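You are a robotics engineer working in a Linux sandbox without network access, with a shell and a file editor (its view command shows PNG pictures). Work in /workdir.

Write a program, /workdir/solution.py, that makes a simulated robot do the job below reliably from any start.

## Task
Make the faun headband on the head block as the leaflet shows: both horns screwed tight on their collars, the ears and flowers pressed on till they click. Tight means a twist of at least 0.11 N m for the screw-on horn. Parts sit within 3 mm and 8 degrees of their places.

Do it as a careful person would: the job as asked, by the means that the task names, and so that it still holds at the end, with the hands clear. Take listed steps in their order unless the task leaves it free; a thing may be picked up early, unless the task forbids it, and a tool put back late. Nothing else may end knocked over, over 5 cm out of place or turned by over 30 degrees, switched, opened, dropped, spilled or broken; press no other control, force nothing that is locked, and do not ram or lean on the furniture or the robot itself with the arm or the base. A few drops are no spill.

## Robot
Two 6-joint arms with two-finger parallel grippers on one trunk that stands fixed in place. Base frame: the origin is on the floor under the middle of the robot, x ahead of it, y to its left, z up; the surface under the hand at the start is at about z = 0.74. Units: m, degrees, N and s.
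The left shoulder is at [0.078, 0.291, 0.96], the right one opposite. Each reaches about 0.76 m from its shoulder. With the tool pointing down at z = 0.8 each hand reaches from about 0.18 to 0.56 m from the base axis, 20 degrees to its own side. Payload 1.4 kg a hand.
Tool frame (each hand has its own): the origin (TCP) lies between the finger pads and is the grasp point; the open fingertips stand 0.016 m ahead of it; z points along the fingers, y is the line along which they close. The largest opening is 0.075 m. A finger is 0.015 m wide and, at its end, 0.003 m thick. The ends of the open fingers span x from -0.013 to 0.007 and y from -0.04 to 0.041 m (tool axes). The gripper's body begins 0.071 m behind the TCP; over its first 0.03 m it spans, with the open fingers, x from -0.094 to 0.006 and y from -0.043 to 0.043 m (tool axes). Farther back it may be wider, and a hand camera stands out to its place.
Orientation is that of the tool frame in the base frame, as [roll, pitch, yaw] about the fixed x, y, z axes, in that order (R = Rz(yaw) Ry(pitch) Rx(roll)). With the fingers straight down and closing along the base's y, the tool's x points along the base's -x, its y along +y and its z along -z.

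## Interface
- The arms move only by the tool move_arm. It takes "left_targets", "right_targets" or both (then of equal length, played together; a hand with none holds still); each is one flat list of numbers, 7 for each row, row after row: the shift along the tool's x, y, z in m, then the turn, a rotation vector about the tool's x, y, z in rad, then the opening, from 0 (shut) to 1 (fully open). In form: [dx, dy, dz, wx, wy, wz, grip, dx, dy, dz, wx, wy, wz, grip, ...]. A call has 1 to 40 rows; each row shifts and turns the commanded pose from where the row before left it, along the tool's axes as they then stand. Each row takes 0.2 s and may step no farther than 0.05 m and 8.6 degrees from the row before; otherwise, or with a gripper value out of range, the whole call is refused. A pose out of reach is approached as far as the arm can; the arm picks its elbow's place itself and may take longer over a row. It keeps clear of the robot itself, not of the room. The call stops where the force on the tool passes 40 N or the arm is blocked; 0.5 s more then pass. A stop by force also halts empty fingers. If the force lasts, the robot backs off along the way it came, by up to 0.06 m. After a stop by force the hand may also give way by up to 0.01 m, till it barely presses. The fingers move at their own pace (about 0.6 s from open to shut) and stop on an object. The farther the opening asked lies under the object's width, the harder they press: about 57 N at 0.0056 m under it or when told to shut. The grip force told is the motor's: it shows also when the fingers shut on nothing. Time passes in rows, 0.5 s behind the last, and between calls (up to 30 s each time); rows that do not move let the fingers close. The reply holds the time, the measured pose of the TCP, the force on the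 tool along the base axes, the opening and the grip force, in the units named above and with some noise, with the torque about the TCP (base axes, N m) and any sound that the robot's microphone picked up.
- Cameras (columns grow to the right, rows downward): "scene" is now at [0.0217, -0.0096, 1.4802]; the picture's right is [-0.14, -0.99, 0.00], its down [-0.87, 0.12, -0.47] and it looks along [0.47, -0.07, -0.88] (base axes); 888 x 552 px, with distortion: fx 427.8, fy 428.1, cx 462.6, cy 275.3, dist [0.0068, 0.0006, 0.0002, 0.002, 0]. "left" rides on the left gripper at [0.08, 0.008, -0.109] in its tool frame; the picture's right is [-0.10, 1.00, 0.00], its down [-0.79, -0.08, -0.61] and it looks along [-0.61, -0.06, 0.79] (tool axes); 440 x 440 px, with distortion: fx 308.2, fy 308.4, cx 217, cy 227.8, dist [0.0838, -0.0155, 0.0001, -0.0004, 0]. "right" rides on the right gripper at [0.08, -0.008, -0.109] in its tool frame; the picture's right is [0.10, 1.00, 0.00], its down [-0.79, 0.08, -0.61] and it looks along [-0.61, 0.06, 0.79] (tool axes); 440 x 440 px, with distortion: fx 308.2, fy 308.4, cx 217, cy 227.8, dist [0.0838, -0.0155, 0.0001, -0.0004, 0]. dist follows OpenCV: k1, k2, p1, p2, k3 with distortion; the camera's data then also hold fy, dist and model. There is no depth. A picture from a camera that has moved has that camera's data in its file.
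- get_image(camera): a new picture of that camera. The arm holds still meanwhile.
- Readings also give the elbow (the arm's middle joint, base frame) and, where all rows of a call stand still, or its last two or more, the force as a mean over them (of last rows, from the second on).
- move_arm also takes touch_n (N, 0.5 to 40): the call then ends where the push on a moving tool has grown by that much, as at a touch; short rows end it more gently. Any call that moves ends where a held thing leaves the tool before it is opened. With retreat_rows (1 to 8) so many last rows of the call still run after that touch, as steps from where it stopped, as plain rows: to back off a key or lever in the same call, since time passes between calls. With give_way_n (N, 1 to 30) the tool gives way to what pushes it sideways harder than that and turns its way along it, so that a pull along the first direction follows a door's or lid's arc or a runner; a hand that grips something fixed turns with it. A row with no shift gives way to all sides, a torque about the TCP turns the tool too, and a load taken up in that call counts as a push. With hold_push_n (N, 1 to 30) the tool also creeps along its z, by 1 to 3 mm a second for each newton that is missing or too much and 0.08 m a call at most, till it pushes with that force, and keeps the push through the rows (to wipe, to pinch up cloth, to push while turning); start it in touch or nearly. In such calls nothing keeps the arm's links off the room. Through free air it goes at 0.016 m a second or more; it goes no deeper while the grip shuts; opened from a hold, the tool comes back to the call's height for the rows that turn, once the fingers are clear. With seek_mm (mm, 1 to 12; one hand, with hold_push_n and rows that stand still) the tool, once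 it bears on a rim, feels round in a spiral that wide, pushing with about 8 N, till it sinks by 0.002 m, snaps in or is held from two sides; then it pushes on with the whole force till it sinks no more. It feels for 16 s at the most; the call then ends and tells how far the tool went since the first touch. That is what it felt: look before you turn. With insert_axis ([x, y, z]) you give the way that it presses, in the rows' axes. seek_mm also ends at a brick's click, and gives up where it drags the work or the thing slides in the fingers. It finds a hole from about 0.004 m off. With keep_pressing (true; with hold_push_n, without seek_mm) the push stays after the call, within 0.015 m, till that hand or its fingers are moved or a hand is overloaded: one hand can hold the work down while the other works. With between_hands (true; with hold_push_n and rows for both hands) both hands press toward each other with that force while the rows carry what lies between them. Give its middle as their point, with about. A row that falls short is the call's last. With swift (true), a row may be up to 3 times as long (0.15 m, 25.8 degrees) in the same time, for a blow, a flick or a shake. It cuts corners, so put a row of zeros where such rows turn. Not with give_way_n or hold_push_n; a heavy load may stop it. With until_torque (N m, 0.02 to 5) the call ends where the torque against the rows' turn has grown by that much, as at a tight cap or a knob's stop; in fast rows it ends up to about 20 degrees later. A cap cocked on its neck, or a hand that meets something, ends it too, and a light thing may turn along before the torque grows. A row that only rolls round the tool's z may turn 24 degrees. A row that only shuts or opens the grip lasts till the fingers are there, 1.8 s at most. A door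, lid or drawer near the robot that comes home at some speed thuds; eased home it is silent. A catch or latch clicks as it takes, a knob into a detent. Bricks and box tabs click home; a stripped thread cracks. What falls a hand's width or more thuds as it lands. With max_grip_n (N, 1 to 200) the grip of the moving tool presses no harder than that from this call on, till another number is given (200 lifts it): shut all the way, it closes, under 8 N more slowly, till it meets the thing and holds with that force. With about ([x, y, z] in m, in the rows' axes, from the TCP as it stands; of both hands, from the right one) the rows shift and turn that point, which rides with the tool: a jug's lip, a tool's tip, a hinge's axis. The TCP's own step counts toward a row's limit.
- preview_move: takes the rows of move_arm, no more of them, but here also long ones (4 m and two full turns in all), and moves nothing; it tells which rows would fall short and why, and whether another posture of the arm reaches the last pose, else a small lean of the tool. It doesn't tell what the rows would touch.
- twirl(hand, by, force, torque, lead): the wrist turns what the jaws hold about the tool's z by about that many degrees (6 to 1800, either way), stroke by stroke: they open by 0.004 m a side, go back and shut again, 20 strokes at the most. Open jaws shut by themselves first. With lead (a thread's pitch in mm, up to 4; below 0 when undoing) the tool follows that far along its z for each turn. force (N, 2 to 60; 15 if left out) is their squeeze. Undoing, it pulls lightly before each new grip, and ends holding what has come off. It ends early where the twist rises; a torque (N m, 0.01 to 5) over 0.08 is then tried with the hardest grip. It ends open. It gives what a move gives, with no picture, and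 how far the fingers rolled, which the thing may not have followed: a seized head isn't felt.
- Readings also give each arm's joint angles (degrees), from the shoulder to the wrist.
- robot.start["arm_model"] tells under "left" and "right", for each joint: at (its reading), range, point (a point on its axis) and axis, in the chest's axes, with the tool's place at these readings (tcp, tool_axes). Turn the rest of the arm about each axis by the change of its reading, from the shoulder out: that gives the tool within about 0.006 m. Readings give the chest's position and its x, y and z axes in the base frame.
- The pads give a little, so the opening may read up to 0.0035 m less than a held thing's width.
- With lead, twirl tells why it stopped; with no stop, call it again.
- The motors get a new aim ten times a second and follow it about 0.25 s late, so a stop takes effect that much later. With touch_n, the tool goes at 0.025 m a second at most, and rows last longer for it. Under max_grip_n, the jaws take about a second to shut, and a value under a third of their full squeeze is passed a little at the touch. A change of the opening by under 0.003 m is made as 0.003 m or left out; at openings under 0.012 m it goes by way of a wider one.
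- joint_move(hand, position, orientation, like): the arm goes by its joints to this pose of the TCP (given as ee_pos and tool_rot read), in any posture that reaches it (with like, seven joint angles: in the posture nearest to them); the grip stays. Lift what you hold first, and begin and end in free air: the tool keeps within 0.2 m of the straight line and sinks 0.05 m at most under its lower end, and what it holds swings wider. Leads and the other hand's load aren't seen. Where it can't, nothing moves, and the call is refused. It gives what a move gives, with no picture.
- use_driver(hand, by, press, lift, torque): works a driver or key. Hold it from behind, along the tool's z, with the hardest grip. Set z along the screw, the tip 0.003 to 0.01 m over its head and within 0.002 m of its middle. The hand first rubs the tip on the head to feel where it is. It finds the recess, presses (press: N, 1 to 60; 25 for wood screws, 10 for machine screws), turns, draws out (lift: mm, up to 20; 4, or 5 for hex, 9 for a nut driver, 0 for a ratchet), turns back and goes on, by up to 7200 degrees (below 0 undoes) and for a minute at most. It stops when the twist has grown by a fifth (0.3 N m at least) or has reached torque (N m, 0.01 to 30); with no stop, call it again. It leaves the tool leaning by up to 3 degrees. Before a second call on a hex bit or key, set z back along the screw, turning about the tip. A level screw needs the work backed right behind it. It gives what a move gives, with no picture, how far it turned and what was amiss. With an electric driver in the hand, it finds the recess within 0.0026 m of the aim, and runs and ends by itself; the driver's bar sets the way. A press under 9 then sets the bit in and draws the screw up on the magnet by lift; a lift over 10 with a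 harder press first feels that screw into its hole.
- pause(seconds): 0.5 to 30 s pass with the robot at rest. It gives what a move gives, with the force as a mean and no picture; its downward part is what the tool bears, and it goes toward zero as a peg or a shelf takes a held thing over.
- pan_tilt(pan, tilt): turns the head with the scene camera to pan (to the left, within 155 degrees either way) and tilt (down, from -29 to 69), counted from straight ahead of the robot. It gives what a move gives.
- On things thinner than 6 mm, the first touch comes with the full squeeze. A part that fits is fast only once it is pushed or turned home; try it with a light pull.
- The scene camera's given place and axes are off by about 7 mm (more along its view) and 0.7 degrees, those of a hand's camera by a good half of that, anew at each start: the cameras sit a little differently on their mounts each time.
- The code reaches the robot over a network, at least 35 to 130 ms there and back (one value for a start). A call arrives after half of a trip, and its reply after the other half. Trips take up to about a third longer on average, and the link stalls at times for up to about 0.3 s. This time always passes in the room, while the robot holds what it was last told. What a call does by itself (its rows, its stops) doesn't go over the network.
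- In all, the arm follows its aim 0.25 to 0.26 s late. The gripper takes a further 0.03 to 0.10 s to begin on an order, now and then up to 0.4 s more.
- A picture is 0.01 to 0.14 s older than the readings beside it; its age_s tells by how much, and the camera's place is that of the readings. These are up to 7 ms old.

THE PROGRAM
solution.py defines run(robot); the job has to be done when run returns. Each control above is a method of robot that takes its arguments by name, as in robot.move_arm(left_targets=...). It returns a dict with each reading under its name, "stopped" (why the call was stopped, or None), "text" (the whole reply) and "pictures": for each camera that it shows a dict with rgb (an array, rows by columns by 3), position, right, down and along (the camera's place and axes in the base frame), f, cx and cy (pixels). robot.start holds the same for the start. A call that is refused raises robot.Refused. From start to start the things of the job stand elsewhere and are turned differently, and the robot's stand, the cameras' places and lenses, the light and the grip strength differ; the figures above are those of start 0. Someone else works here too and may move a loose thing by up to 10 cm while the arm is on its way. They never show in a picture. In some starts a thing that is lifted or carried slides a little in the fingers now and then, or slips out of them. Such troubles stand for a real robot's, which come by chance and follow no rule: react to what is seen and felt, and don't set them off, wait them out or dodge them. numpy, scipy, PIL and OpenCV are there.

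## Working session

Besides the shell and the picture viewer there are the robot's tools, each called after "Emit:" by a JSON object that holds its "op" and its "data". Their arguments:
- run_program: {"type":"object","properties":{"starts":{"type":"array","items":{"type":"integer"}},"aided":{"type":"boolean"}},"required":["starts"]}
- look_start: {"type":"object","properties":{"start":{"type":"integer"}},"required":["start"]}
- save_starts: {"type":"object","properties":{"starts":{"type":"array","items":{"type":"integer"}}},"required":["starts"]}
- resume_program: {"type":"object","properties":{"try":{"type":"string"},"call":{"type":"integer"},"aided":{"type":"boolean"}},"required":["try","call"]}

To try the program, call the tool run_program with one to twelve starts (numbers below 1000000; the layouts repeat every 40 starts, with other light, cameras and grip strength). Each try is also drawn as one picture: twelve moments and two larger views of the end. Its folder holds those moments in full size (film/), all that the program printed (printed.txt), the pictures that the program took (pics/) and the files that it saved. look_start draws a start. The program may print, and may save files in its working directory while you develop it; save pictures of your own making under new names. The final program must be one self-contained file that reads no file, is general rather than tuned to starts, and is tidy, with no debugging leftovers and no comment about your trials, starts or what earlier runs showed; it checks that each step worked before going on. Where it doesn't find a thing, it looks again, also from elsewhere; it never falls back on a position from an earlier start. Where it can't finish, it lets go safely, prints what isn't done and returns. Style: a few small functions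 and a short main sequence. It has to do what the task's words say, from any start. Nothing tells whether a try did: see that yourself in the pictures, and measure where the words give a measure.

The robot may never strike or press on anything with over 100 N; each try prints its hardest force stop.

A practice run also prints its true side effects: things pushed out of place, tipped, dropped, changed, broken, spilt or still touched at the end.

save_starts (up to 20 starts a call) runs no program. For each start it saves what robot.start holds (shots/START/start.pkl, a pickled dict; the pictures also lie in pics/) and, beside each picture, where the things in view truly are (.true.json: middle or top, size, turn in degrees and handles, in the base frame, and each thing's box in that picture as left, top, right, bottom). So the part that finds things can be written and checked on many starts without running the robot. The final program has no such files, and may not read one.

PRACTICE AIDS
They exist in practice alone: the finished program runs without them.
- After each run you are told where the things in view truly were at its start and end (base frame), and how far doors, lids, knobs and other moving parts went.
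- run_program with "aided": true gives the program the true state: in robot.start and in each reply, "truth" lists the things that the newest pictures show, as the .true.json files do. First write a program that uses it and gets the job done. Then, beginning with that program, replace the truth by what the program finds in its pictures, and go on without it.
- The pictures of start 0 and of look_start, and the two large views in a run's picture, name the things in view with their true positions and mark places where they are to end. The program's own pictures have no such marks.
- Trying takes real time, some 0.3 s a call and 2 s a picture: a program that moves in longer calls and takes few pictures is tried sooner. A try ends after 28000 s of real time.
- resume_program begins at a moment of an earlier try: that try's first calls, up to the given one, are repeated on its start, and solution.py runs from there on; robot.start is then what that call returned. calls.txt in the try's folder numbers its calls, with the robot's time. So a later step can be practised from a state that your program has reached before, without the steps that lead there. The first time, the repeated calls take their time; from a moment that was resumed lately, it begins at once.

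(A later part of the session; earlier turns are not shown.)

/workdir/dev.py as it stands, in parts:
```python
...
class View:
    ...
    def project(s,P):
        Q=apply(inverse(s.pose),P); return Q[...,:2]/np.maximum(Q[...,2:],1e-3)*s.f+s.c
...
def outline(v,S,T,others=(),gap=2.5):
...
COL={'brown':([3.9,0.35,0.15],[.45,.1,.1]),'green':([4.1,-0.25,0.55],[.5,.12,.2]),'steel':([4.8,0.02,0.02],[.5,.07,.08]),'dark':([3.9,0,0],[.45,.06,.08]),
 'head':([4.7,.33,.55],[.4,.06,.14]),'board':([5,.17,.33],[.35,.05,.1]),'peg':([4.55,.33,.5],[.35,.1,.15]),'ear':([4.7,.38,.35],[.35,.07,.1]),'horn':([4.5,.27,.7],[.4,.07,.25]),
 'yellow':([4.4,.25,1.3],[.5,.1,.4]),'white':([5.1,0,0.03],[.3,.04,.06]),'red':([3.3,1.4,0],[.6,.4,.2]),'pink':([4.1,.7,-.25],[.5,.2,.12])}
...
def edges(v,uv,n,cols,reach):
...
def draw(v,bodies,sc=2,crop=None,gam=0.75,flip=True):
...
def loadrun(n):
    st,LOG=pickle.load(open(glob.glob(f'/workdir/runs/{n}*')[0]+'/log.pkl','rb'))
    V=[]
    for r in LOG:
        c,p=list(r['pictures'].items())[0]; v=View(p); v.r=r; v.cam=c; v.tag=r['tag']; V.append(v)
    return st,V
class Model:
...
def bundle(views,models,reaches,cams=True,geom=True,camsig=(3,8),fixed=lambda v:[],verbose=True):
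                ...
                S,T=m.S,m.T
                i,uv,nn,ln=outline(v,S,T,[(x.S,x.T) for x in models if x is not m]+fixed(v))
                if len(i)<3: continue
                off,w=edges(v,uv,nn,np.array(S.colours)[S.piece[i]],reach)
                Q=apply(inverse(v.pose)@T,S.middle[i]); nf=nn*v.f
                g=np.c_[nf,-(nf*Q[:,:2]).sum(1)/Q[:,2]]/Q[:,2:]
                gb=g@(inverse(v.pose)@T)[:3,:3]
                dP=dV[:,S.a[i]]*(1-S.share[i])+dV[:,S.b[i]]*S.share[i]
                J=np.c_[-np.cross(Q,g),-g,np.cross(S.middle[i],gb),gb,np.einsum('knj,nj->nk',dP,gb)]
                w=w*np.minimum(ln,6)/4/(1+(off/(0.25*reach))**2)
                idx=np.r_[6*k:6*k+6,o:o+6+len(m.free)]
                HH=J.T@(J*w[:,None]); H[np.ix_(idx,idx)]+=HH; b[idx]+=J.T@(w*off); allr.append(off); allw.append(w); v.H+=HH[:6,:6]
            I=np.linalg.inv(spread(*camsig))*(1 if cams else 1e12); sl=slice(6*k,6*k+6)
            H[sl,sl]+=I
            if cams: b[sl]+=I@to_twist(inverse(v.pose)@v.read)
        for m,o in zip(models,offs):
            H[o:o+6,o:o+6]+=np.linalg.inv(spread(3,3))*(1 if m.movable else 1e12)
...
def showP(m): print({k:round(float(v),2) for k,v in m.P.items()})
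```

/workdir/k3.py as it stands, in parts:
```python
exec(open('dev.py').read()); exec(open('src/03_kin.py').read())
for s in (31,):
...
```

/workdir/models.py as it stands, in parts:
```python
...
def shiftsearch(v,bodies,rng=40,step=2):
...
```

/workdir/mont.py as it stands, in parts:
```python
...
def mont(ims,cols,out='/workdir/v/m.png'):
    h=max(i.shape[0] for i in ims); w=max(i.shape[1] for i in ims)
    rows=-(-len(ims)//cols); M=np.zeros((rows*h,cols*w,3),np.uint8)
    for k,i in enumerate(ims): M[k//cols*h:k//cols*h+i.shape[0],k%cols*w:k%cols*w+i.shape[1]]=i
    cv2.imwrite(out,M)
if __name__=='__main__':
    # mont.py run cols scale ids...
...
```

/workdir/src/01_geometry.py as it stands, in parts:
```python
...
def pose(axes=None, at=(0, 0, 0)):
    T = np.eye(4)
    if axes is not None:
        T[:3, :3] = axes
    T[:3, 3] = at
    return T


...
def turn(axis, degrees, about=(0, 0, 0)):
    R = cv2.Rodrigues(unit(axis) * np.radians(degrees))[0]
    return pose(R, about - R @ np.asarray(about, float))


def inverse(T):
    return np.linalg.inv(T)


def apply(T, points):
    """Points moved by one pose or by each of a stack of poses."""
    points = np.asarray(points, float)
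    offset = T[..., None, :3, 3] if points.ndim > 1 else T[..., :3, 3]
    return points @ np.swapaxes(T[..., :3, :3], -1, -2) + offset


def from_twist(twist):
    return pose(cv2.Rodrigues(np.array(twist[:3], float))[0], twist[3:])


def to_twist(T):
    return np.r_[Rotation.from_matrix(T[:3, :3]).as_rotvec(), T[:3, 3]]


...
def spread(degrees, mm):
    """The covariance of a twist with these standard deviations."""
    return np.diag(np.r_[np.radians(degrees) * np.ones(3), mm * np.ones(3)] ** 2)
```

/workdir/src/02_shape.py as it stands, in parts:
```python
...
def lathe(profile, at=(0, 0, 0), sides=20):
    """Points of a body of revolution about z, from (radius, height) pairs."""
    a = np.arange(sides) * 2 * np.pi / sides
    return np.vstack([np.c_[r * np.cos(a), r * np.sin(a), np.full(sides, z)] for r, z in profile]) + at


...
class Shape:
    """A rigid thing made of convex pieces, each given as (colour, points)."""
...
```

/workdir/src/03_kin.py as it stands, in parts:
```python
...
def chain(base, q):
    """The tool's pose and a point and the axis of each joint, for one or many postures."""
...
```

```bash
cd /workdir && cat > k4.py <<'E'
exec(open('dev.py').read()); exec(open('src/03_kin.py').read())
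def scat(series,size=(290,260),title=''):
    im=np.full((size[1],size[0],3),255,np.uint8)
    A=np.vstack([np.c_[x,y] for x,y in series]); lo,hi=A.min(0),A.max(0); hi=np.where(hi>lo,hi,lo+1)
    f=lambda P:np.c_[40+(P[:,0]-lo[0])/(hi[0]-lo[0])*(size[0]-50),size[1]-20-(P[:,1]-lo[1])/(hi[1]-lo[1])*(size[1]-40)].astype(np.int32)
    for u in np.linspace(0,1,5):
        v=lo+u*(hi-lo); p=f(v[None])[0]
        cv2.line(im,(p[0],20),(p[0],size[1]-20),(225,)*3); cv2.line(im,(40,p[1]),(size[0],p[1]),(225,)*3)
        cv2.putText(im,'%.2f'%v[0],(p[0]-20,size[1]-5),0,0.35,(0,0,0)); cv2.putText(im,'%.2f'%v[1],(0,p[1]),0,0.35,(0,0,0))
    for (x,y),c in zip(series,[(255,0,0),(0,150,0),(0,0,255),(200,0,200),(0,150,200),(0,0,0)]*9):
        for p in f(np.c_[x,y]): cv2.circle(im,tuple(p),2,c,-1)
    cv2.putText(im,title,(50,14),0,0.45,(0,0,0)); return im
if __name__=='__main__':
  ims=[]
  base=np.array([60,-300,960.])
  for s in (31,22):
    c,f,REC=pickle.load(open(f'runs/007_start{s}/rec.pkl','rb')); print(np.degrees(c),np.degrees(f))
    for j in range(6):
        ims.append(scat([np.degrees([(r['qs'][0][j]-r['q0'][j],r['q'][j]-r['q0'][j]) for r in REC if r['tag']==f'pulse{h}']).T for h in (1,2,4)],title=f'{s} j{j}'))
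    R=[r for r in REC if r['tag'] in('go','short') and r['side']=='right'][2:62]
    def lever(q):
        T,p,a=chain(base,q); ms=[(1.5,(p[1]+p[2])/2,1),(1.0,(p[2]+p[3])/2,2),(0.47,(p[3]+p[4])/2,3),(0.4,p[5],4),(0.7,apply(T,[-30,0,-80]),5)]
        return np.array([sum(m*9.81e-3*np.cross(c-p[j],-Z)@a[j] for m,c,l in ms if l>=j) for j in range(6)])
    for j in range(6):
        ims.append(scat([np.array([(lever(r['q'])[j],np.degrees(r['qc'][j]-r['q'][j])) for r in R if sg*np.degrees(r['q'][j]-r['q0'][j])>0.7 and r['tag']==t]).T.reshape(2,-1) for t in ('go','short') for sg in (1,-1)],title=f'{s} j{j} e vs tau'))
    t=[r['r']['t'] for r in REC]; print([(r['tag'],len(r['qs']),round(b-a,1)) for r,a,b in zip(REC[1:],t,t[1:])][::12])
    print({r['r']['text'][:0]+str(sorted(r['r'])) for r in REC})
  print(REC[-1]['r']['text'])
  mont(ims,6)
E
python3 k4.py
```

```text
[ 0.    0.14 -0.13 -0.28 -0.03  0.15] [0.27 0.97 0.63 0.69 0.69 0.73]
[('go', 26, 5.8), ('pulse1', 2, 1.0), ('pulse1', 2, 1.0), ('pulse1', 2, 1.0), ('pulse2', 3, 1.1), ('pulse2', 3, 1.1), ('pulse2', 3, 1.2), ('pulse2', 3, 1.2), ('pulse4', 5, 1.5), ('pulse4', 5, 1.6), ('pulse4', 5, 1.6), ('go', 23, 5.2), ('go', 37, 8.0), ('go', 77, 16.5), ('go', 69, 14.9), ('go', 38, 8.2), ('press', 3, 1.2), ('go', 26, 5.8), ('press', 3, 1.2)]
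{'[\'chest axes\', \'chest position\', \'head pan, tilt\', \'left_ee_pos\', \'left_elbow\', \'left_finger_force\', \'left_ft_force\', \'left_joint angles\', \'left_tool_rot\', \'left_width\', \'left_wrist_torque\', "right joints allow a turn about the tool\'s z of", \'right_ee_pos\', \'right_elbow\', \'right_finger_force\', \'right_ft_force\', \'right_joint angles\', \'right_tool_rot\', \'right_width\', \'right_wrist_torque\', \'stopped\', \'t\', \'text\']', '[\'chest axes\', \'chest position\', \'head pan, tilt\', \'left_ee_pos\', \'left_elbow\', \'left_finger_force\', \'left_ft_force\', \'left_joint angles\', \'left_mean force\', \'left_tool_rot\', \'left_width\', \'left_wrist_torque\', "right joints allow a turn about the tool\'s z of", \'right_ee_pos\', \'right_elbow\', \'right_finger_force\', \'right_ft_force\', \'right_joint angles\', \'right_mean force\', \'right_tool_rot\', \'right_width\', \'right_wrist_torque\', \'stopped\', \'t\', \'text\']'}
[-0.09 -0.03 -0.21  0.05 -0.1   0.02] [0.38 0.88 0.74 0.73 0.87 0.7 ]
[('go', 26, 5.8), ('pulse1', 2, 1.0), ('pulse1', 2, 1.0), ('pulse1', 2, 1.0), ('pulse2', 3, 1.2), ('pulse2', 3, 1.2), ('pulse2', 3, 1.2), ('pulse2', 3, 1.2), ('pulse4', 5, 1.6), ('pulse4', 5, 1.6), ('pulse4', 5, 1.6), ('go', 23, 5.2), ('go', 37, 8.0), ('go', 77, 16.6), ('go', 69, 15.1), ('go', 38, 8.4), ('press', 3, 1.3), ('go', 19, 4.4), ('press', 3, 1.2)]
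{'[\'chest axes\', \'chest position\', \'head pan, tilt\', \'left_ee_pos\', \'left_elbow\', \'left_finger_force\', \'left_ft_force\', \'left_joint angles\', \'left_tool_rot\', \'left_width\', \'left_wrist_torque\', "right joints allow a turn about the tool\'s z of", \'right_ee_pos\', \'right_elbow\', \'right_finger_force\', \'right_ft_force\', \'right_joint angles\', \'right_tool_rot\', \'right_width\', \'right_wrist_torque\', \'stopped\', \'t\', \'text\']', '[\'chest axes\', \'chest position\', \'head pan, tilt\', \'left_ee_pos\', \'left_elbow\', \'left_finger_force\', \'left_ft_force\', \'left_joint angles\', \'left_mean force\', \'left_tool_rot\', \'left_width\', \'left_wrist_torque\', "right joints allow a turn about the tool\'s z of", \'right_ee_pos\', \'right_elbow\', \'right_finger_force\', \'right_ft_force\', \'right_joint angles\', \'right_mean force\', \'right_tool_rot\', \'right_width\', \'right_wrist_torque\', \'stopped\', \'t\', \'text\']'}
t: 605.5
left_ee_pos: [0.3065, 0.2996, 1.0213]
left_tool_rot: [179.5, 0.0, 179.0]
left_ft_force: [0.2, -0.3, 0.2]
left_wrist_torque: [0.0, 0.0, 0.0]
left_width: 0.075
left_finger_force: 0.0
left_joint angles: [0.6, 4.6, 0.0, 90.3, 85.0, 90.5, -0.5]
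left_elbow: [0.1011, 0.3001, 1.223]
right_ee_pos: [0.5453, -0.2099, 0.7798]
right_tool_rot: [154.8, 17.0, 172.0]
right_ft_force: [4.8, 1.8, -4.1]
right_wrist_torque: [-0.12, -0.08, 0.05]
right_width: 0.0
right_finger_force: 39.0
right_joint angles: [2.5, 51.0, 0.0, 81.3, 26.4, 68.3, 10.8]
right_elbow: [0.2849, -0.2899, 1.1258]
right joints allow a turn about the tool's z of: [110.0, -130.0]
chest position: [0.0001, -0.0001, 0.9601]
chest axes: [[1.0, 0.0, 0.0], [0.0, 1.0, 0.0], [0.0, 0.0, 1.0]]
head pan, tilt: [-4.1, 56.6]
```

View /workdir/v/m.png

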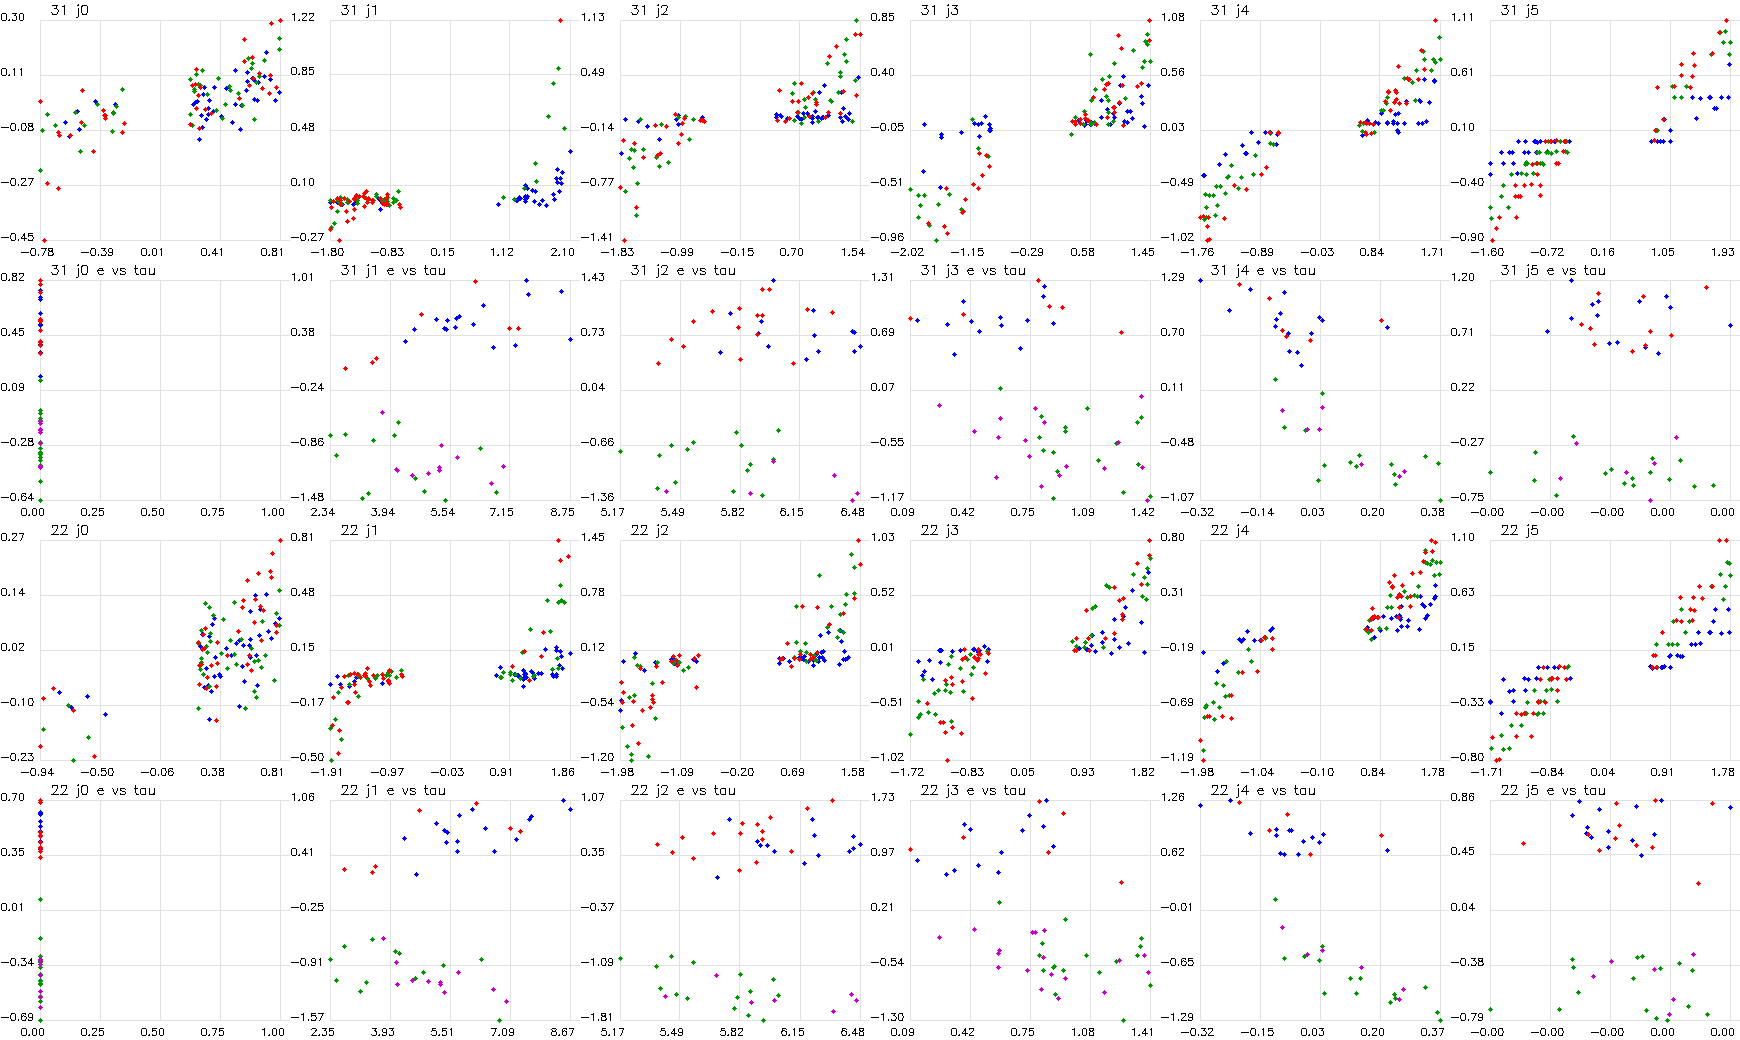

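```bash
cd /workdir && cat > f1.py <<'E'
exec(open('dev.py').read()); exec(open('models.py').read())
COL['hand']=([3.5,0.03,0.03],[.7,.12,.16])
def hand_fn(p,w=75):
    zs=[p.z0,-44,-30,-16,-2]
    S=[np.array([[getattr(p,f'{a}{k}'),getattr(p,f'{b}{k}'),z] for a,b in (('h','i'),('h','o'),('l','i'),('l','p'))]) for k,z in enumerate(zs)]
    S.append(np.array([[x,y,z] for x,z in ((p.h5,p.zh),(p.l5,p.zl)) for y in (p.i5,p.o5)]))
    out=[]
    for s in (1,-1):
        out+=[('hand',(np.vstack(S[k:k+2])+(0,w/2,0))*(1,s,1)) for k in range(5)]
        out+=[('none',box((-94,w/2-2,-75),(8,w/2+31,p.z0))*(1,s,1))]
    out+=[('none',box((-94,-45,-90),(6,45,-56))),('none',lathe([(32,-190),(32,-80)],(-44,0,0)))]
    return out
HAND=dict(z0=-56,zh=11,zl=15)
for k,(h,l,i,o,p) in enumerate(zip([4,4.5,5,5.5,6,6],[-88,-58,-39,-25,-13,-1],[1.5,1.2,1,.6,.3,0],[26,22,16,10,5,2],[15,12,9,6,4,2])): HAND.update({f'h{k}':h,f'l{k}':l,f'i{k}':i,f'o{k}':o,f'p{k}':p})
M=np.diag([1.,-1,1,1]); MC=np.diag([-1.,1,1,1])
def own(p,T,side):
    v=View(p); v.pose=inverse(T)@v.pose; v.read=v.pose.copy(); v.side=side; return v
def readT(r,side): return pose(Rotation.from_euler('xyz',r[side+'_tool_rot'],degrees=True).as_matrix(),1e3*np.array(r[side+'_ee_pos']))
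if __name__=='__main__':
    O=[]
    for s in range(40):
        st=pickle.load(open(f'shots/{s}/start.pkl','rb'))
        for side in ('left','right'): O.append(own(st['pictures'][side],readT(st,side),side))
    for side in ('left','right'):
        tw=np.array([to_twist(v.read) for v in O if v.side==side]); print(side,tw.mean(0).round(4).tolist(),tw.std(0).round(4).tolist())
    V=[]
    for s in (31,22,36):
        st,W=loadrun(f'006_start{s}')
        Mk=np.max([v.rgb.max(2) for v in W[12:]+W[:1]],axis=0)<110
        for v in W[12:]:
            v.valid=v.valid*(1-cv2.dilate(cv2.erode(Mk.astype(np.float32),np.ones((3,3))),np.ones((15,15)))); v.pose=inverse(v.r['oT'])@v.pose; v.read=v.pose.copy(); V.append(v)
    hand=Model(hand_fn,HAND,np.eye(4),movable=False,sig=3,step=2)
    for v in V: shiftsearch(v,[(hand.S,hand.T)],50)
    for v in O: shiftsearch(v,[(hand.S,hand.T)],30)
    bundle(V,[hand],[12,10,8,8,6,6],geom=False,camsig=(6,25),verbose=False)
    bundle(O,[hand],[14,12,10,8],geom=False,camsig=(.4,3),verbose=False)
    for r in (8,6,6,5,4,4,3,3,3,2,2,2):
        for v in V: v.read=v.pose.copy()
        bundle(V+O,[hand],[r],camsig=(.4,3))
        bundle(V,[hand],[r],geom=False,camsig=(6,25),verbose=False)
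    showP(hand)
    for side in ('left','right'):
        tw=np.array([to_twist(inverse(v.read)@v.pose) for v in O if v.side==side])*([57.3]*3+[1]*3); print(side,tw.mean(0),tw.std(0))
    pickle.dump(hand.P,open('hand.pkl','wb'))
    mont([draw(v,[(hand.S,hand.T)],sc=2,crop=(v.project([-30,0,-30]),110)) for v in V[:8]]+[draw(v,[(hand.S,hand.T)],sc=1) for v in O[:4]],4)
E
time python3 f1.py
```

```text
left [-0.4962, -0.5476, 1.6015, 80.2515, 8.2144, -108.0678] [0.0014, 0.0012, 0.0011, 0.2923, 0.1678, 0.2452]
right [-0.5332, -0.484, 1.4153, 79.2505, -7.5796, -108.801] [0.0013, 0.0009, 0.0008, 0.4223, 0.2089, 0.484]
reach 8 n 18852 wrms 1.042 sumw 6048
reach 6 n 18574 wrms 0.536 sumw 6989
reach 6 n 18355 wrms 0.479 sumw 7226
reach 5 n 18230 wrms 0.427 sumw 7075
reach 4 n 18260 wrms 0.379 sumw 6924
reach 4 n 17977 wrms 0.376 sumw 6878
reach 3 n 18076 wrms 0.323 sumw 6516
reach 3 n 18068 wrms 0.327 sumw 6515
reach 3 n 18175 wrms 0.330 sumw 6581
reach 2 n 18148 wrms 0.258 sumw 5952
reach 2 n 18289 wrms 0.257 sumw 5990
reach 2 n 18167 wrms 0.257 sumw 6012
{'z0': -62.68, 'zh': 2.38, 'zl': 2.53, 'h0': 11.02, 'l0': -81.1, 'i0': 1.12, 'o0': 20.7, 'p0': 19.97, 'h1': 10.75, 'l1': -43.0, 'i1': -1.07, 'o1': 13.27, 'p1': 12.35, 'h2': 11.27, 'l2': -28.24, 'i2': -2.03, 'o2': 6.66, 'p2': 7.28, 'h3': 9.44, 'l3': -14.94, 'i3': -3.13, 'o3': 3.57, 'p3': 3.99, 'h4': 9.21, 'l4': -1.34, 'i4': -3.71, 'o4': 1.78, 'p4': 3.92, 'h5': 11.1, 'l5': 1.69, 'i5': -3.28, 'o5': -0.9, 'p5': 2.0}
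left [-0.11 -0.    0.   -0.03  3.49 -1.15] [0.14 0.12 0.19 2.15 2.03 3.38]
right [-0.1   0.08  0.1   0.28  1.1  -0.44] [0.21 0.11 0.23 1.95 2.29 5.16]
real	0m12.565s
user	0m12.435s
sys	0m1.029s
```

View /workdir/v/m.png

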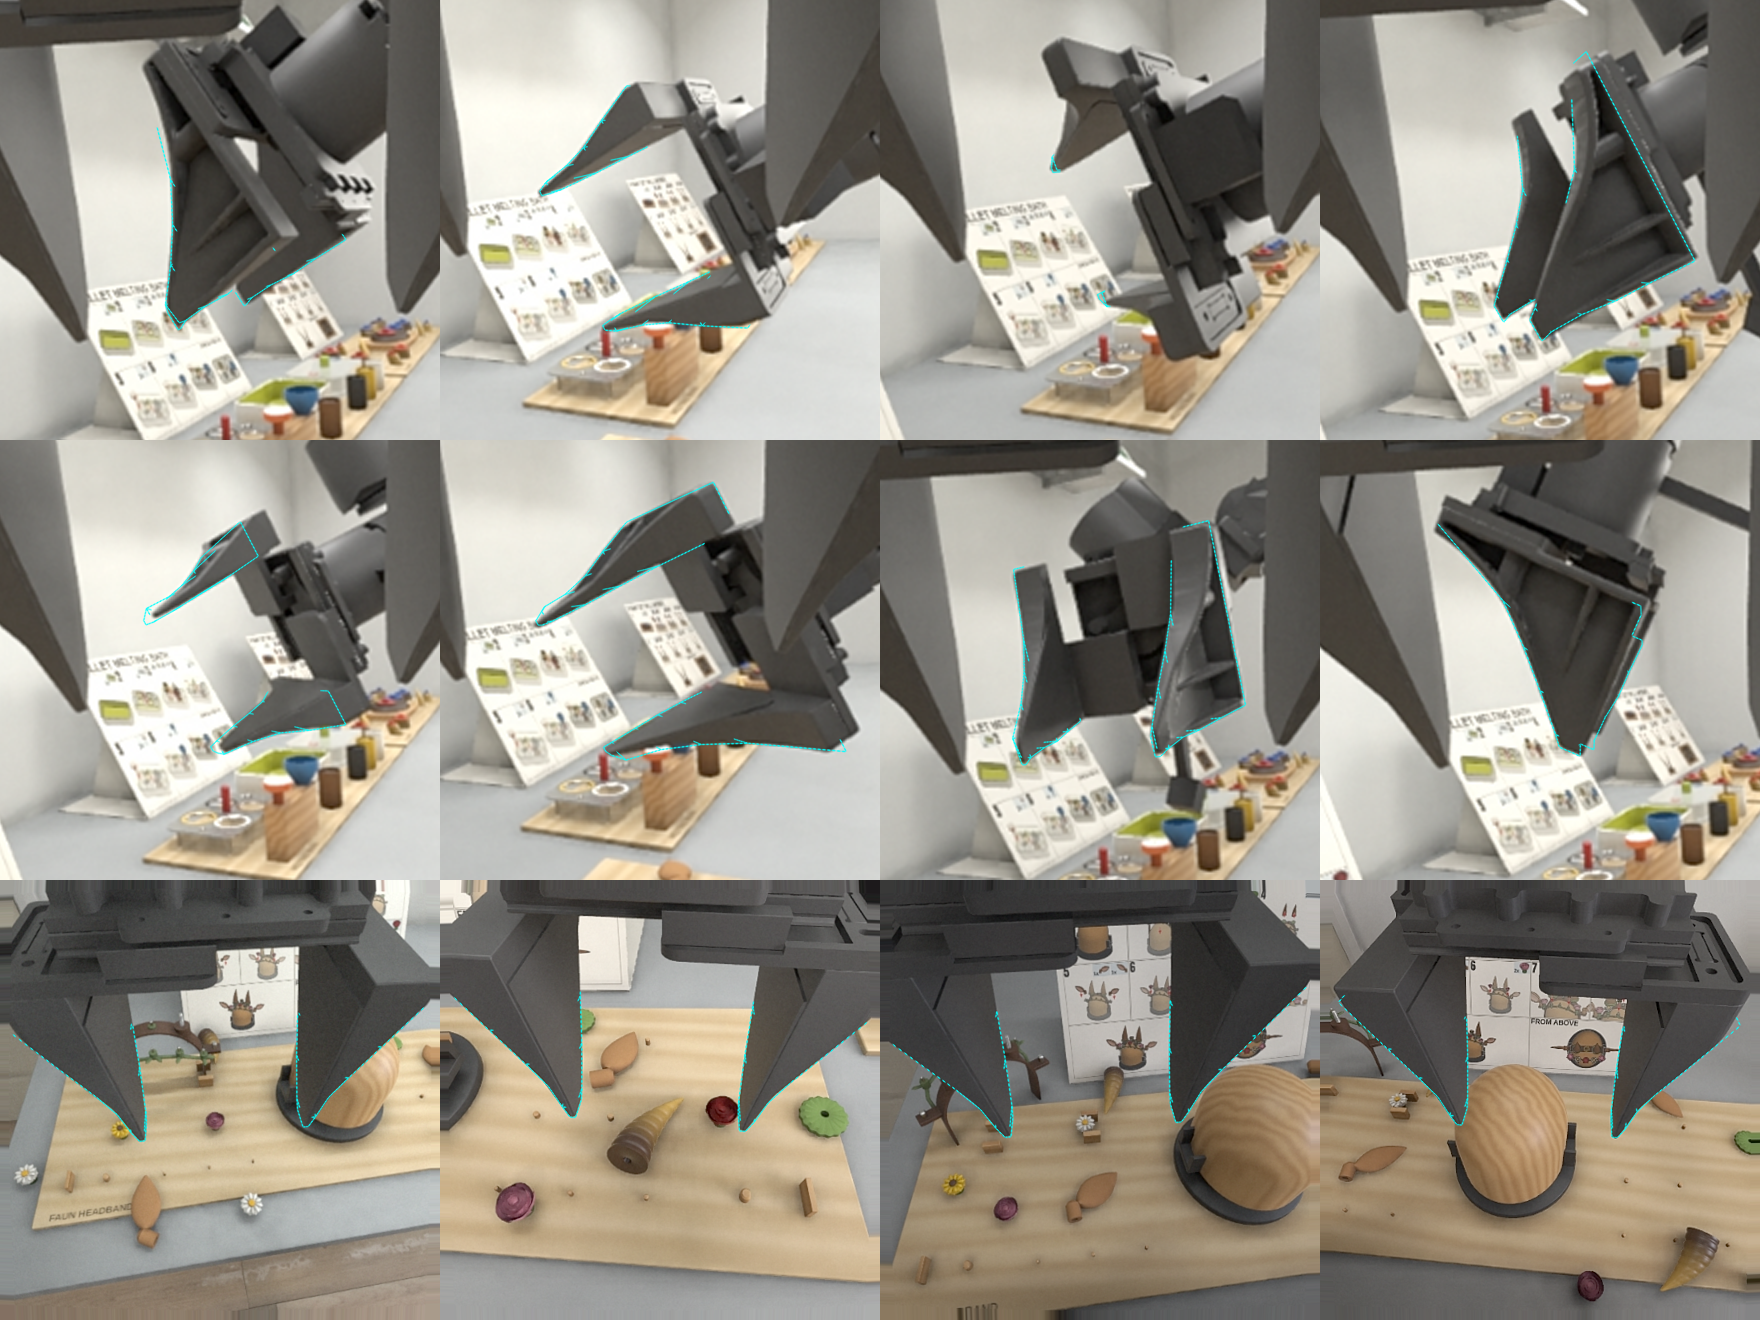

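```bash
cd /workdir && cat > f2.py <<'E'
__name__='x'
exec(open('f1.py').read())
def hand_fn(p,w=75):
    zs=[p.z0,-38,-22,-6]
    S=[np.array([[x,y,z] for x in (p.h0+(p.h4-p.h0)*(z+58)/71,getattr(p,f'l{k}')) for y in (p.i0+(p.i4-p.i0)*(z+58)/71,getattr(p,f'o{k}'))]) for k,z in enumerate(zs)]
    S.append(np.array([[x,y,z] for x,z in ((p.h4,p.zh),(p.l4,p.zl)) for y in (p.i4,p.o4)]))
    out=[]
    for s in (1,-1):
        out+=[('hand',(np.vstack(S[k:k+2])+(0,w/2,0))*(1,s,1)+(0,p.yc,0)) for k in range(4)]
        out+=[('none',box((-94,w/2,-75),(6,w/2+27,p.z0))*(1,s,1))]
    out+=[('none',box((-94,-45,-90),(6,45,-60))),('none',lathe([(32,-190),(32,-80)],(-44,0,0)))]
    return out
P=dict(z0=-58,zh=13,zl=13,h0=4.4,h4=3.5,i0=4,i4=0,yc=0,l0=-94,l1=-55,l2=-38,l3=-23,l4=-6,o0=26,o1=18,o2=11,o3=7,o4=2.5); P0=dict(P)
V=[];cams=[]
def add(v,w,sig,same=False):
    if not same: cams.append(dict(pose=v.pose,read=v.read,sig=sig,side=getattr(v,'side','o')))
    v.slot=len(cams)-1; v.w=round(w,1); V.append(v)
mk=lambda P,w:hand_fn(type('P',(),P),w)
S75=Shape(mk(P,75),2)
for s in (31,22,36):
    st,W=loadrun(f'006_start{s}')
    Mk=np.max([v.rgb.max(2) for v in W[12:]+W[:1]],axis=0)<110
    for k,v in enumerate(W[:12]):
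        v.pose=inverse(v.r['T'])@v.pose; v.read=v.pose.copy(); v.side=v.cam
        if k%6==0: shiftsearch(v,[(S75,np.eye(4))],30)
        add(v,v.r['w']*1e3,(.25,2.5),k%6>0)
    for v in W[12:]:
        v.valid=v.valid*(1-cv2.dilate(cv2.erode(Mk.astype(np.float32),np.ones((3,3))),np.ones((15,15)))); v.pose=inverse(v.r['oT'])@v.pose; v.read=v.pose.copy(); shiftsearch(v,[(S75,np.eye(4))],50); add(v,75,(8,40))
print([v.w for v in V[:12]])
for s in range(40):
    st=pickle.load(open(f'shots/{s}/start.pkl','rb'))
    for side in ('left','right'):
        v=own(st['pictures'][side],readT(st,side),side); shiftsearch(v,[(S75,np.eye(4))],30); add(v,75,(.25,2.5))
keys=list(P)
for it,reach in enumerate([14,12,10,8,8,6,6,5,4,4,3,3,3,2,2,2]):
    geom=it>4; n=6*len(cams); H=np.zeros((n+len(P),)*2); b=np.zeros(len(H)); cache={}; rr=[];ww=[]
    for v in V:
        if v.w not in cache:
            S=Shape(mk(P,v.w),2); cache[v.w]=S,np.array([(np.vstack([p for _,p in mk({**P,k:P[k]+.01},v.w)])-S.points)/.01 for k in keys])*geom
        S,dV=cache[v.w]; v.pose=cams[v.slot]['pose']
        i,uv,nn,ln=outline(v,S,np.eye(4))
        if len(i)<3: continue
        off,w=edges(v,uv,nn,np.array(S.colours)[S.piece[i]],reach)
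        Q=apply(inverse(v.pose),S.middle[i]); nf=nn*v.f
        g=np.c_[nf,-(nf*Q[:,:2]).sum(1)/Q[:,2]]/Q[:,2:]; gb=g@inverse(v.pose)[:3,:3]
        J=np.c_[-np.cross(Q,g),-g,np.einsum('knj,nj->nk',dV[:,S.a[i]]*(1-S.share[i])+dV[:,S.b[i]]*S.share[i],gb)]
        w=w*np.minimum(ln,6)/4/(1+(off/(0.25*reach))**2)*0.2; idx=np.r_[6*v.slot:6*v.slot+6,n:len(H)]
        H[np.ix_(idx,idx)]+=J.T@(J*w[:,None]); b[idx]+=J.T@(w*off); rr.append(off); ww.append(w)
    for k,c in enumerate(cams):
        I=np.linalg.inv(spread(*c['sig'])); sl=slice(6*k,6*k+6); H[sl,sl]+=I; b[sl]+=I@to_twist(inverse(c['pose'])@c['read'])
    for j,k in enumerate(keys): H[n+j,n+j]+=1/9+.1; b[n+j]+=(P0[k]-P[k])/9
    d=np.linalg.solve(H,b)
    for k,c in enumerate(cams): c['pose']=c['pose']@from_twist(d[6*k:6*k+6])
    for j,k in enumerate(keys): P[k]+=d[n+j]
    r,w=np.concatenate(rr),np.concatenate(ww); print(reach,np.sqrt((w*r*r).sum()/w.sum()).round(3),w.sum().round(),end=' | ')
print({k:round(float(v),2) for k,v in P.items()})
for side in ('left','right'):
    tw=np.array([to_twist(inverse(c['read'])@c['pose']) for c in cams if c['side']==side])*([57.3]*3+[1]*3); print(side,tw.mean(0),tw.std(0)); print(tw[:3])
mont([draw(v,[(cache[v.w][0],np.eye(4))],sc=3,crop=(v.project([-20,0,-20]),73)) for v in [V[k] for k in (12,15,17,19)]]+[draw(v,[(cache[v.w][0],np.eye(4))],sc=2,crop=((220,280),110)) for v in [V[k] for k in (0,2,4,9)]],4)
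E
time python3 f2.py
```

```text
[75.0, 45.0, 23.0, 8.0, 0.0, 74.9, 75.0, 45.0, 23.0, 8.0, 0.0, 74.7]
14 1.979 1750.0 | 12 1.223 1980.0 | 10 1.025 1965.0 | 8 0.908 1885.0 | 8 0.898 1893.0 | 6 0.788 1754.0 | 6 0.592 2026.0 | 5 0.528 1967.0 | 4 0.477 1880.0 | 4 0.483 1868.0 | 3 0.42 1708.0 | 3 0.431 1690.0 | 3 0.433 1667.0 | 2 0.348 1413.0 | 2 0.361 1372.0 | 2 0.364 1356.0 | {'z0': -59.2, 'zh': 11.8, 'zl': 11.81, 'h0': 7.76, 'h4': 7.18, 'i0': 1.81, 'i4': -0.54, 'yc': -0.14, 'l0': -91.7, 'l1': -48.68, 'l2': -33.5, 'l3': -21.48, 'l4': -3.94, 'o0': 24.78, 'o1': 16.3, 'o2': 9.49, 'o3': 4.94, 'o4': 2.35}
left [-0.04 -0.   -0.01  0.21  1.95 -1.04] [0.04 0.07 0.07 2.37 2.15 2.61]
[[-0.01  0.17  0.17  4.44  1.56 -5.4 ]
 [ 0.01 -0.08  0.01 -2.9  -0.66  0.66]
 [-0.15 -0.05  0.05 -1.3   4.29  0.61]]
right [-0.    0.    0.01 -0.06 -0.31 -0.5 ] [0.06 0.06 0.09 2.13 2.58 3.53]
[[-0.12  0.04 -0.02  1.21  3.37 -1.68]
 [ 0.11 -0.11 -0.06 -1.52 -4.94 -0.75]
 [-0.13 -0.04 -0.28  3.96  1.2   3.32]]
real	0m14.852s
user	0m14.842s
sys	0m0.831s
```

View /workdir/v/m.png

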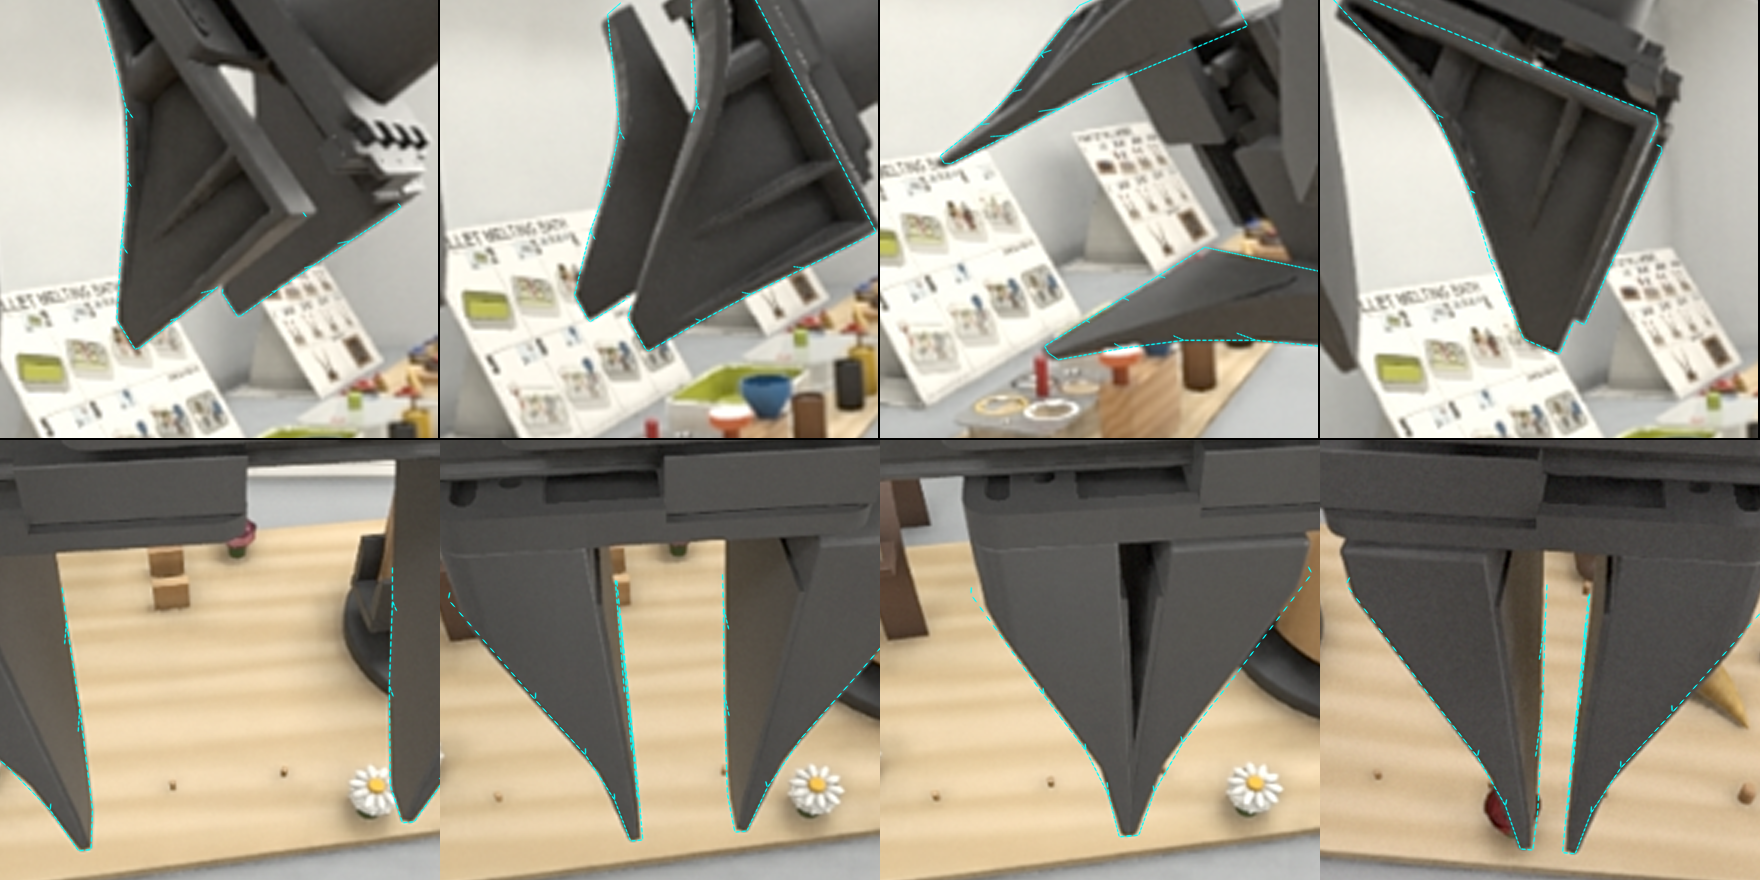

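```bash
cd /workdir && python3 - <<'E'
s=open('f2.py').read()
a=s.index('def hand_fn'); b=s.index('V=[];cams')
s=s[:a]+'''def hand_fn(p,w=75):
    m=-1 if w<0 else 1; w=abs(w)
    zs=[p.z0,-44,-29,-14]; out=[]
    for s,c in ((1,'o'),(-1,'u')):
        S=[np.array([[x,y,z] for x in (p.h0+(p.h4-p.h0)*(z+58)/71,getattr(p,f'l{k}')) for y in (p.i0+(p.i4-p.i0)*(z+58)/71,getattr(p,f'{c}{k}'))]) for k,z in enumerate(zs)]
        S.append(np.array([[x,y,z] for x,z in ((p.h4,p.zh),(p.l4,p.zh)) for y in (p.i4,p.o4)]))
        out+=[('hand',(np.vstack(S[k:k+2])+(0,w/2,0))*(1,s*m,1)) for k in range(4)]
        out+=[('none',box((-94,w/2,-75),(6,w/2+27,p.z0))*(1,s,1))]
    out+=[('none',box((-94,-45,-90),(6,45,-60))),('none',lathe([(32,-190),(32,-80)],(-44,0,0)))]
    return out
P=dict(z0=-59,zh=12,h0=7.5,h4=7,i0=2,i4=0,l0=-92,l1=-56,l2=-39,l3=-27,l4=-4,o0=25,o1=19,o2=12,o3=7,o4=2.5,u0=25,u1=19,u2=12,u3=7); P0=dict(P)
'''+s[b:]
s=s.replace("v.w=round(w,1);","v.w=round(max(w,.1),1)*(-1 if getattr(v,'side','')=='left' else 1);")
open('f2.py','w').write(s)
E
python3 f2.py | cut -c 200-; python3 f2.py | tail -8
```

```text
741.0 | 3 0.399 1749.0 | 2 0.315 1529.0 | 2 0.32 1499.0 | 2 0.319 1495.0 | {'z0': -58.2, 'zh': 12.63, 'h0': 7.32, 'h4': 6.94, 'i0': 1.22, 'i4': -0.28, 'l0': -91.77, 'l1': -57.38, 'l2': -37.77, 'l3': -27.5, 'l4': -4.9, 'o0': 25.35, 'o1': 19.55, 'o2': 13.36, 'o3': 7.15, 'o4': 2.45, 'u0': 24.52, 'u1': 19.41, 'u2': 13.15, 'u3': 7.01}








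left [-0.04  0.01  0.    0.3   1.73 -1.14] [0.05 0.07 0.08 2.39 2.15 2.61]
[[ 0.    0.23  0.2   4.41  1.37 -5.65]
 [-0.   -0.03  0.01 -2.93 -0.98  0.52]
 [-0.17  0.05  0.06 -1.45  4.02  0.49]]
right [ 0.    0.   -0.    0.19 -0.45 -0.58] [0.07 0.06 0.1  2.11 2.57 3.62]
[[-0.12 -0.07 -0.01  1.69  3.16 -1.8 ]
 [ 0.13 -0.08 -0.13 -1.51 -5.14 -0.98]
 [-0.21 -0.11 -0.38  4.28  0.71  3.37]]
```

```bash
cd /workdir && cat > g3.py <<'E'
exec(open('dev.py').read()); exec(open('models.py').read())
st,V=loadrun('005')
for cam in ('left','right'):
    M=np.percentile([v.rgb.max(2) for v in V if v.cam==cam],85,axis=0)<110
    for v in V:
        if v.cam==cam: v.valid=v.valid*(1-cv2.dilate(M.astype(np.float32),np.ones((9,9))))
poses,ms=pickle.load(open('g2.pkl','rb'))
for v,(p,H) in zip(V,poses): v.pose=p
for k in (0,1,2,3,4,6,7,8,12): print({a:round(float(b),1) for a,b in ms[k][0].items()})
def ear_fn(p):
    us=[0,4,10,18,27,36,45,54,61,p.L]
    ws=[getattr(p,f'w{i}') for i in range(10)]
    a=np.arange(16)*np.pi/8
    leaf=np.vstack([np.c_[np.full(16,u),w*p.t/18*np.sin(a),w*np.cos(a)] for u,w in zip(us,ws)])
    return [('ear',lathe([(p.r,0),(p.r,p.h1),(p.r3,p.h)])),('ear',apply(turn(Y,-p.ang*2),leaf)+(p.x0,p.y0,p.z0))]
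E=dict(L=68,r=8.55,r3=5,h1=18,h=22,ang=14,x0=6.8,y0=0,z0=16.2,t=5)
for i,w in enumerate([3.5,8.3,13.2,16.9,18.5,17.6,14.6,10.2,5.5,0.6]): E[f'w{i}']=w
out=[]
for k,W in ((10,V[17:22]),(11,V[28:34])):
    m=Model(ear_fn,E,ms[k][1],sig=1); bundle(W,[m],[6,5,4,4,3,3,3],cams=False,verbose=False); showP(m); print(m.S.points.min(0),m.S.points.max(0),m.T.round(2))
    out+=[draw(v,[(m.S,m.T)],sc=2,crop=(v.project(apply(m.T,(25,0,22))),100)) for v in W[:5]]
mont(out,5)
E
python3 g3.py
```

```text
{'ax': 70.0, 'az': 69.6, 'zc': 45.3, 'th': 3.3, 'w': 13.0, 'fx': 69.9, 'cr': 5.1, 'cz': 117.7, 'pr': 1.5, 'ph': 8.2, 'v0y': -47.1, 'v0z': 111.6, 'v1x': 34.1, 'v1y': -44.1, 'v1z': 105.6, 'v2x': 66.1, 'v2y': -35.1, 'v2z': 88.6, 'br': 11.4, 'bz': 113.4, 'sx': 41.1, 'bs': 0.7, 'sr': 3.0, 'sz': 132.2, 'tw': 8.8, 'tz': 65.3, 'tt': 5.0, 'tx': 95.0, 'er': 3.4, 'eh': 11.1, 'ef': 1.8, 'ef2': 3.0, 'ex': 86.3, 'vd': 9.9, 'kx': 72.1, 'ky': -23.9, 'kz': 67.9, 'jx': 71.2, 'jy': -11.5, 'jz': 58.2, 'vr': 2.5, 'nr': 5.5, 'nr2': 5.5, 'nh': 10.0, 'lw0': 2.7, 'lm': 13.6, 'lw': 3.0, 'll': 17.6, 'lt': 2.1, 'ls': 0.1, 'la': 9.5, 'ld': 7.0, 'l1': 5.0, 'l2': 10.0}
{'z0': 30.9, 'rx': 76.0, 'ry': 66.0, 'zc': 85.3, 'az': 65.2, 'e1': -0.4, 'e2': 0.9, 'br': 81.5, 'bh': 12.7, 'bc': 1.5, 'bc2': 3.2, 'sw': 21.5, 'sz': 38.5, 'st': 6.5, 'so': 78.7, 'c0': 10.9, 'c1': 21.5, 'c2': 17.7, 'c3': 22.0, 'cz': 64.9, 'co': 77.7}
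{'cf': 1.6, 'h': 8.1, 'fr': 1.9, 'fh': 3.9, 'fx': -90.0, 'f1': 140.0, 'f2': 200.0, 'f3': 260.0, 'er': 4.3, 'eh': 8.7, 'ex': -85.4, 'ey': 335.0, 'pw': 11.9, 'py': 379.8, 'pt': 2.0, 'ph': 16.1, 'bt': 4.2, 'bw': 11.5, 'bh': 18.8, 'bx': 74.8, 'bdx': 18.0, 'by': 255.3, 'bdy': 68.0, 'hr': 2.7, 'hh': 7.0, 'hx': 75.0, 'h1': -160.0, 'h2': -245.0, 'cr': 3.0, 'ch': 4.5, 'cx': -20.0, 'c1': -150.0, 'c2': -220.0}
{'sr': 6.2, 'sr2': 6.9, 'sh': 12.0, 'r0': 8.1, 'z0': 12.1, 'r1': 11.9, 'z1': 13.8, 'r2': 12.6, 'z2': 20.1, 'r3': 5.8, 'z3': 22.6}
{'sr': 6.2, 'sr2': 6.9, 'sh': 12.0, 'r0': 8.5, 'z0': 11.9, 'r1': 11.7, 'z1': 14.1, 'r2': 12.2, 'z2': 21.4, 'r3': 6.0, 'z3': 22.9}
{'sr': 6.2, 'sr2': 6.9, 'sh': 11.0, 'r0': 8.7, 'z0': 11.4, 'r1': 12.1, 'z1': 14.5, 'r2': 13.6, 'z2': 21.1, 'r3': 8.2, 'z3': 23.8}
{'sr': 6.0, 'sr2': 6.9, 'sh': 11.0, 'r0': 8.5, 'z0': 11.3, 'r1': 12.4, 'z1': 14.7, 'r2': 13.5, 'z2': 20.9, 'r3': 8.2, 'z3': 23.9}
{'r0': 18.1, 'r1': 20.1, 'z1': 2.7, 'r2': 19.6, 'z2': 6.5, 'r3': 13.6, 'z3': 9.4}
{'r0': 17.1, 'r1': 16.3, 'y1': 0.0, 'z1': 10.6, 'r2': 14.9, 'y2': 1.0, 'z2': 21.1, 'r3': 13.0, 'y3': 3.5, 'z3': 31.7, 'r4': 10.6, 'y4': 7.3, 'z4': 42.3, 'r5': 7.6, 'y5': 12.7, 'z5': 52.9, 'r6': 4.5, 'y6': 19.6, 'z6': 63.4, 'r7': 1.1, 'y7': 26.8, 'z7': 74.0}
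{'L': 67.14, 'r': 8.49, 'r3': 4.98, 'h1': 17.88, 'h': 22.06, 'ang': 14.02, 'x0': 6.68, 'y0': -1.11, 'z0': 15.99, 't': 5.2, 'w0': 3.45, 'w1': 8.39, 'w2': 13.28, 'w3': 16.8, 'w4': 18.44, 'w5': 17.71, 'w6': 14.5, 'w7': 10.31, 'w8': 5.8, 'w9': 0.93}
[-8.49 -8.49  0.  ] [66.37  8.49 50.48] [[  0.38  -0.03  -0.92 434.1 ]
 [  0.92  -0.12   0.38 343.5 ]
 [ -0.12  -0.99  -0.02 757.27]
 [  0.     0.     0.     1.  ]]
{'L': 67.08, 'r': 8.5, 'r3': 5.14, 'h1': 18.19, 'h': 22.18, 'ang': 13.7, 'x0': 6.51, 'y0': 1.13, 'z0': 16.33, 't': 5.66, 'w0': 3.42, 'w1': 7.96, 'w2': 13.18, 'w3': 16.83, 'w4': 18.48, 'w5': 17.58, 'w6': 14.68, 'w7': 10.06, 'w8': 5.78, 'w9': 1.09}
[-8.5 -8.5  0. ] [66.56  8.5  50.12] [[  -0.98   -0.07   -0.19  533.96]
 [  -0.2     0.22    0.95 -200.15]
 [  -0.02    0.97   -0.23  761.48]
 [   0.      0.      0.      1.  ]]
```

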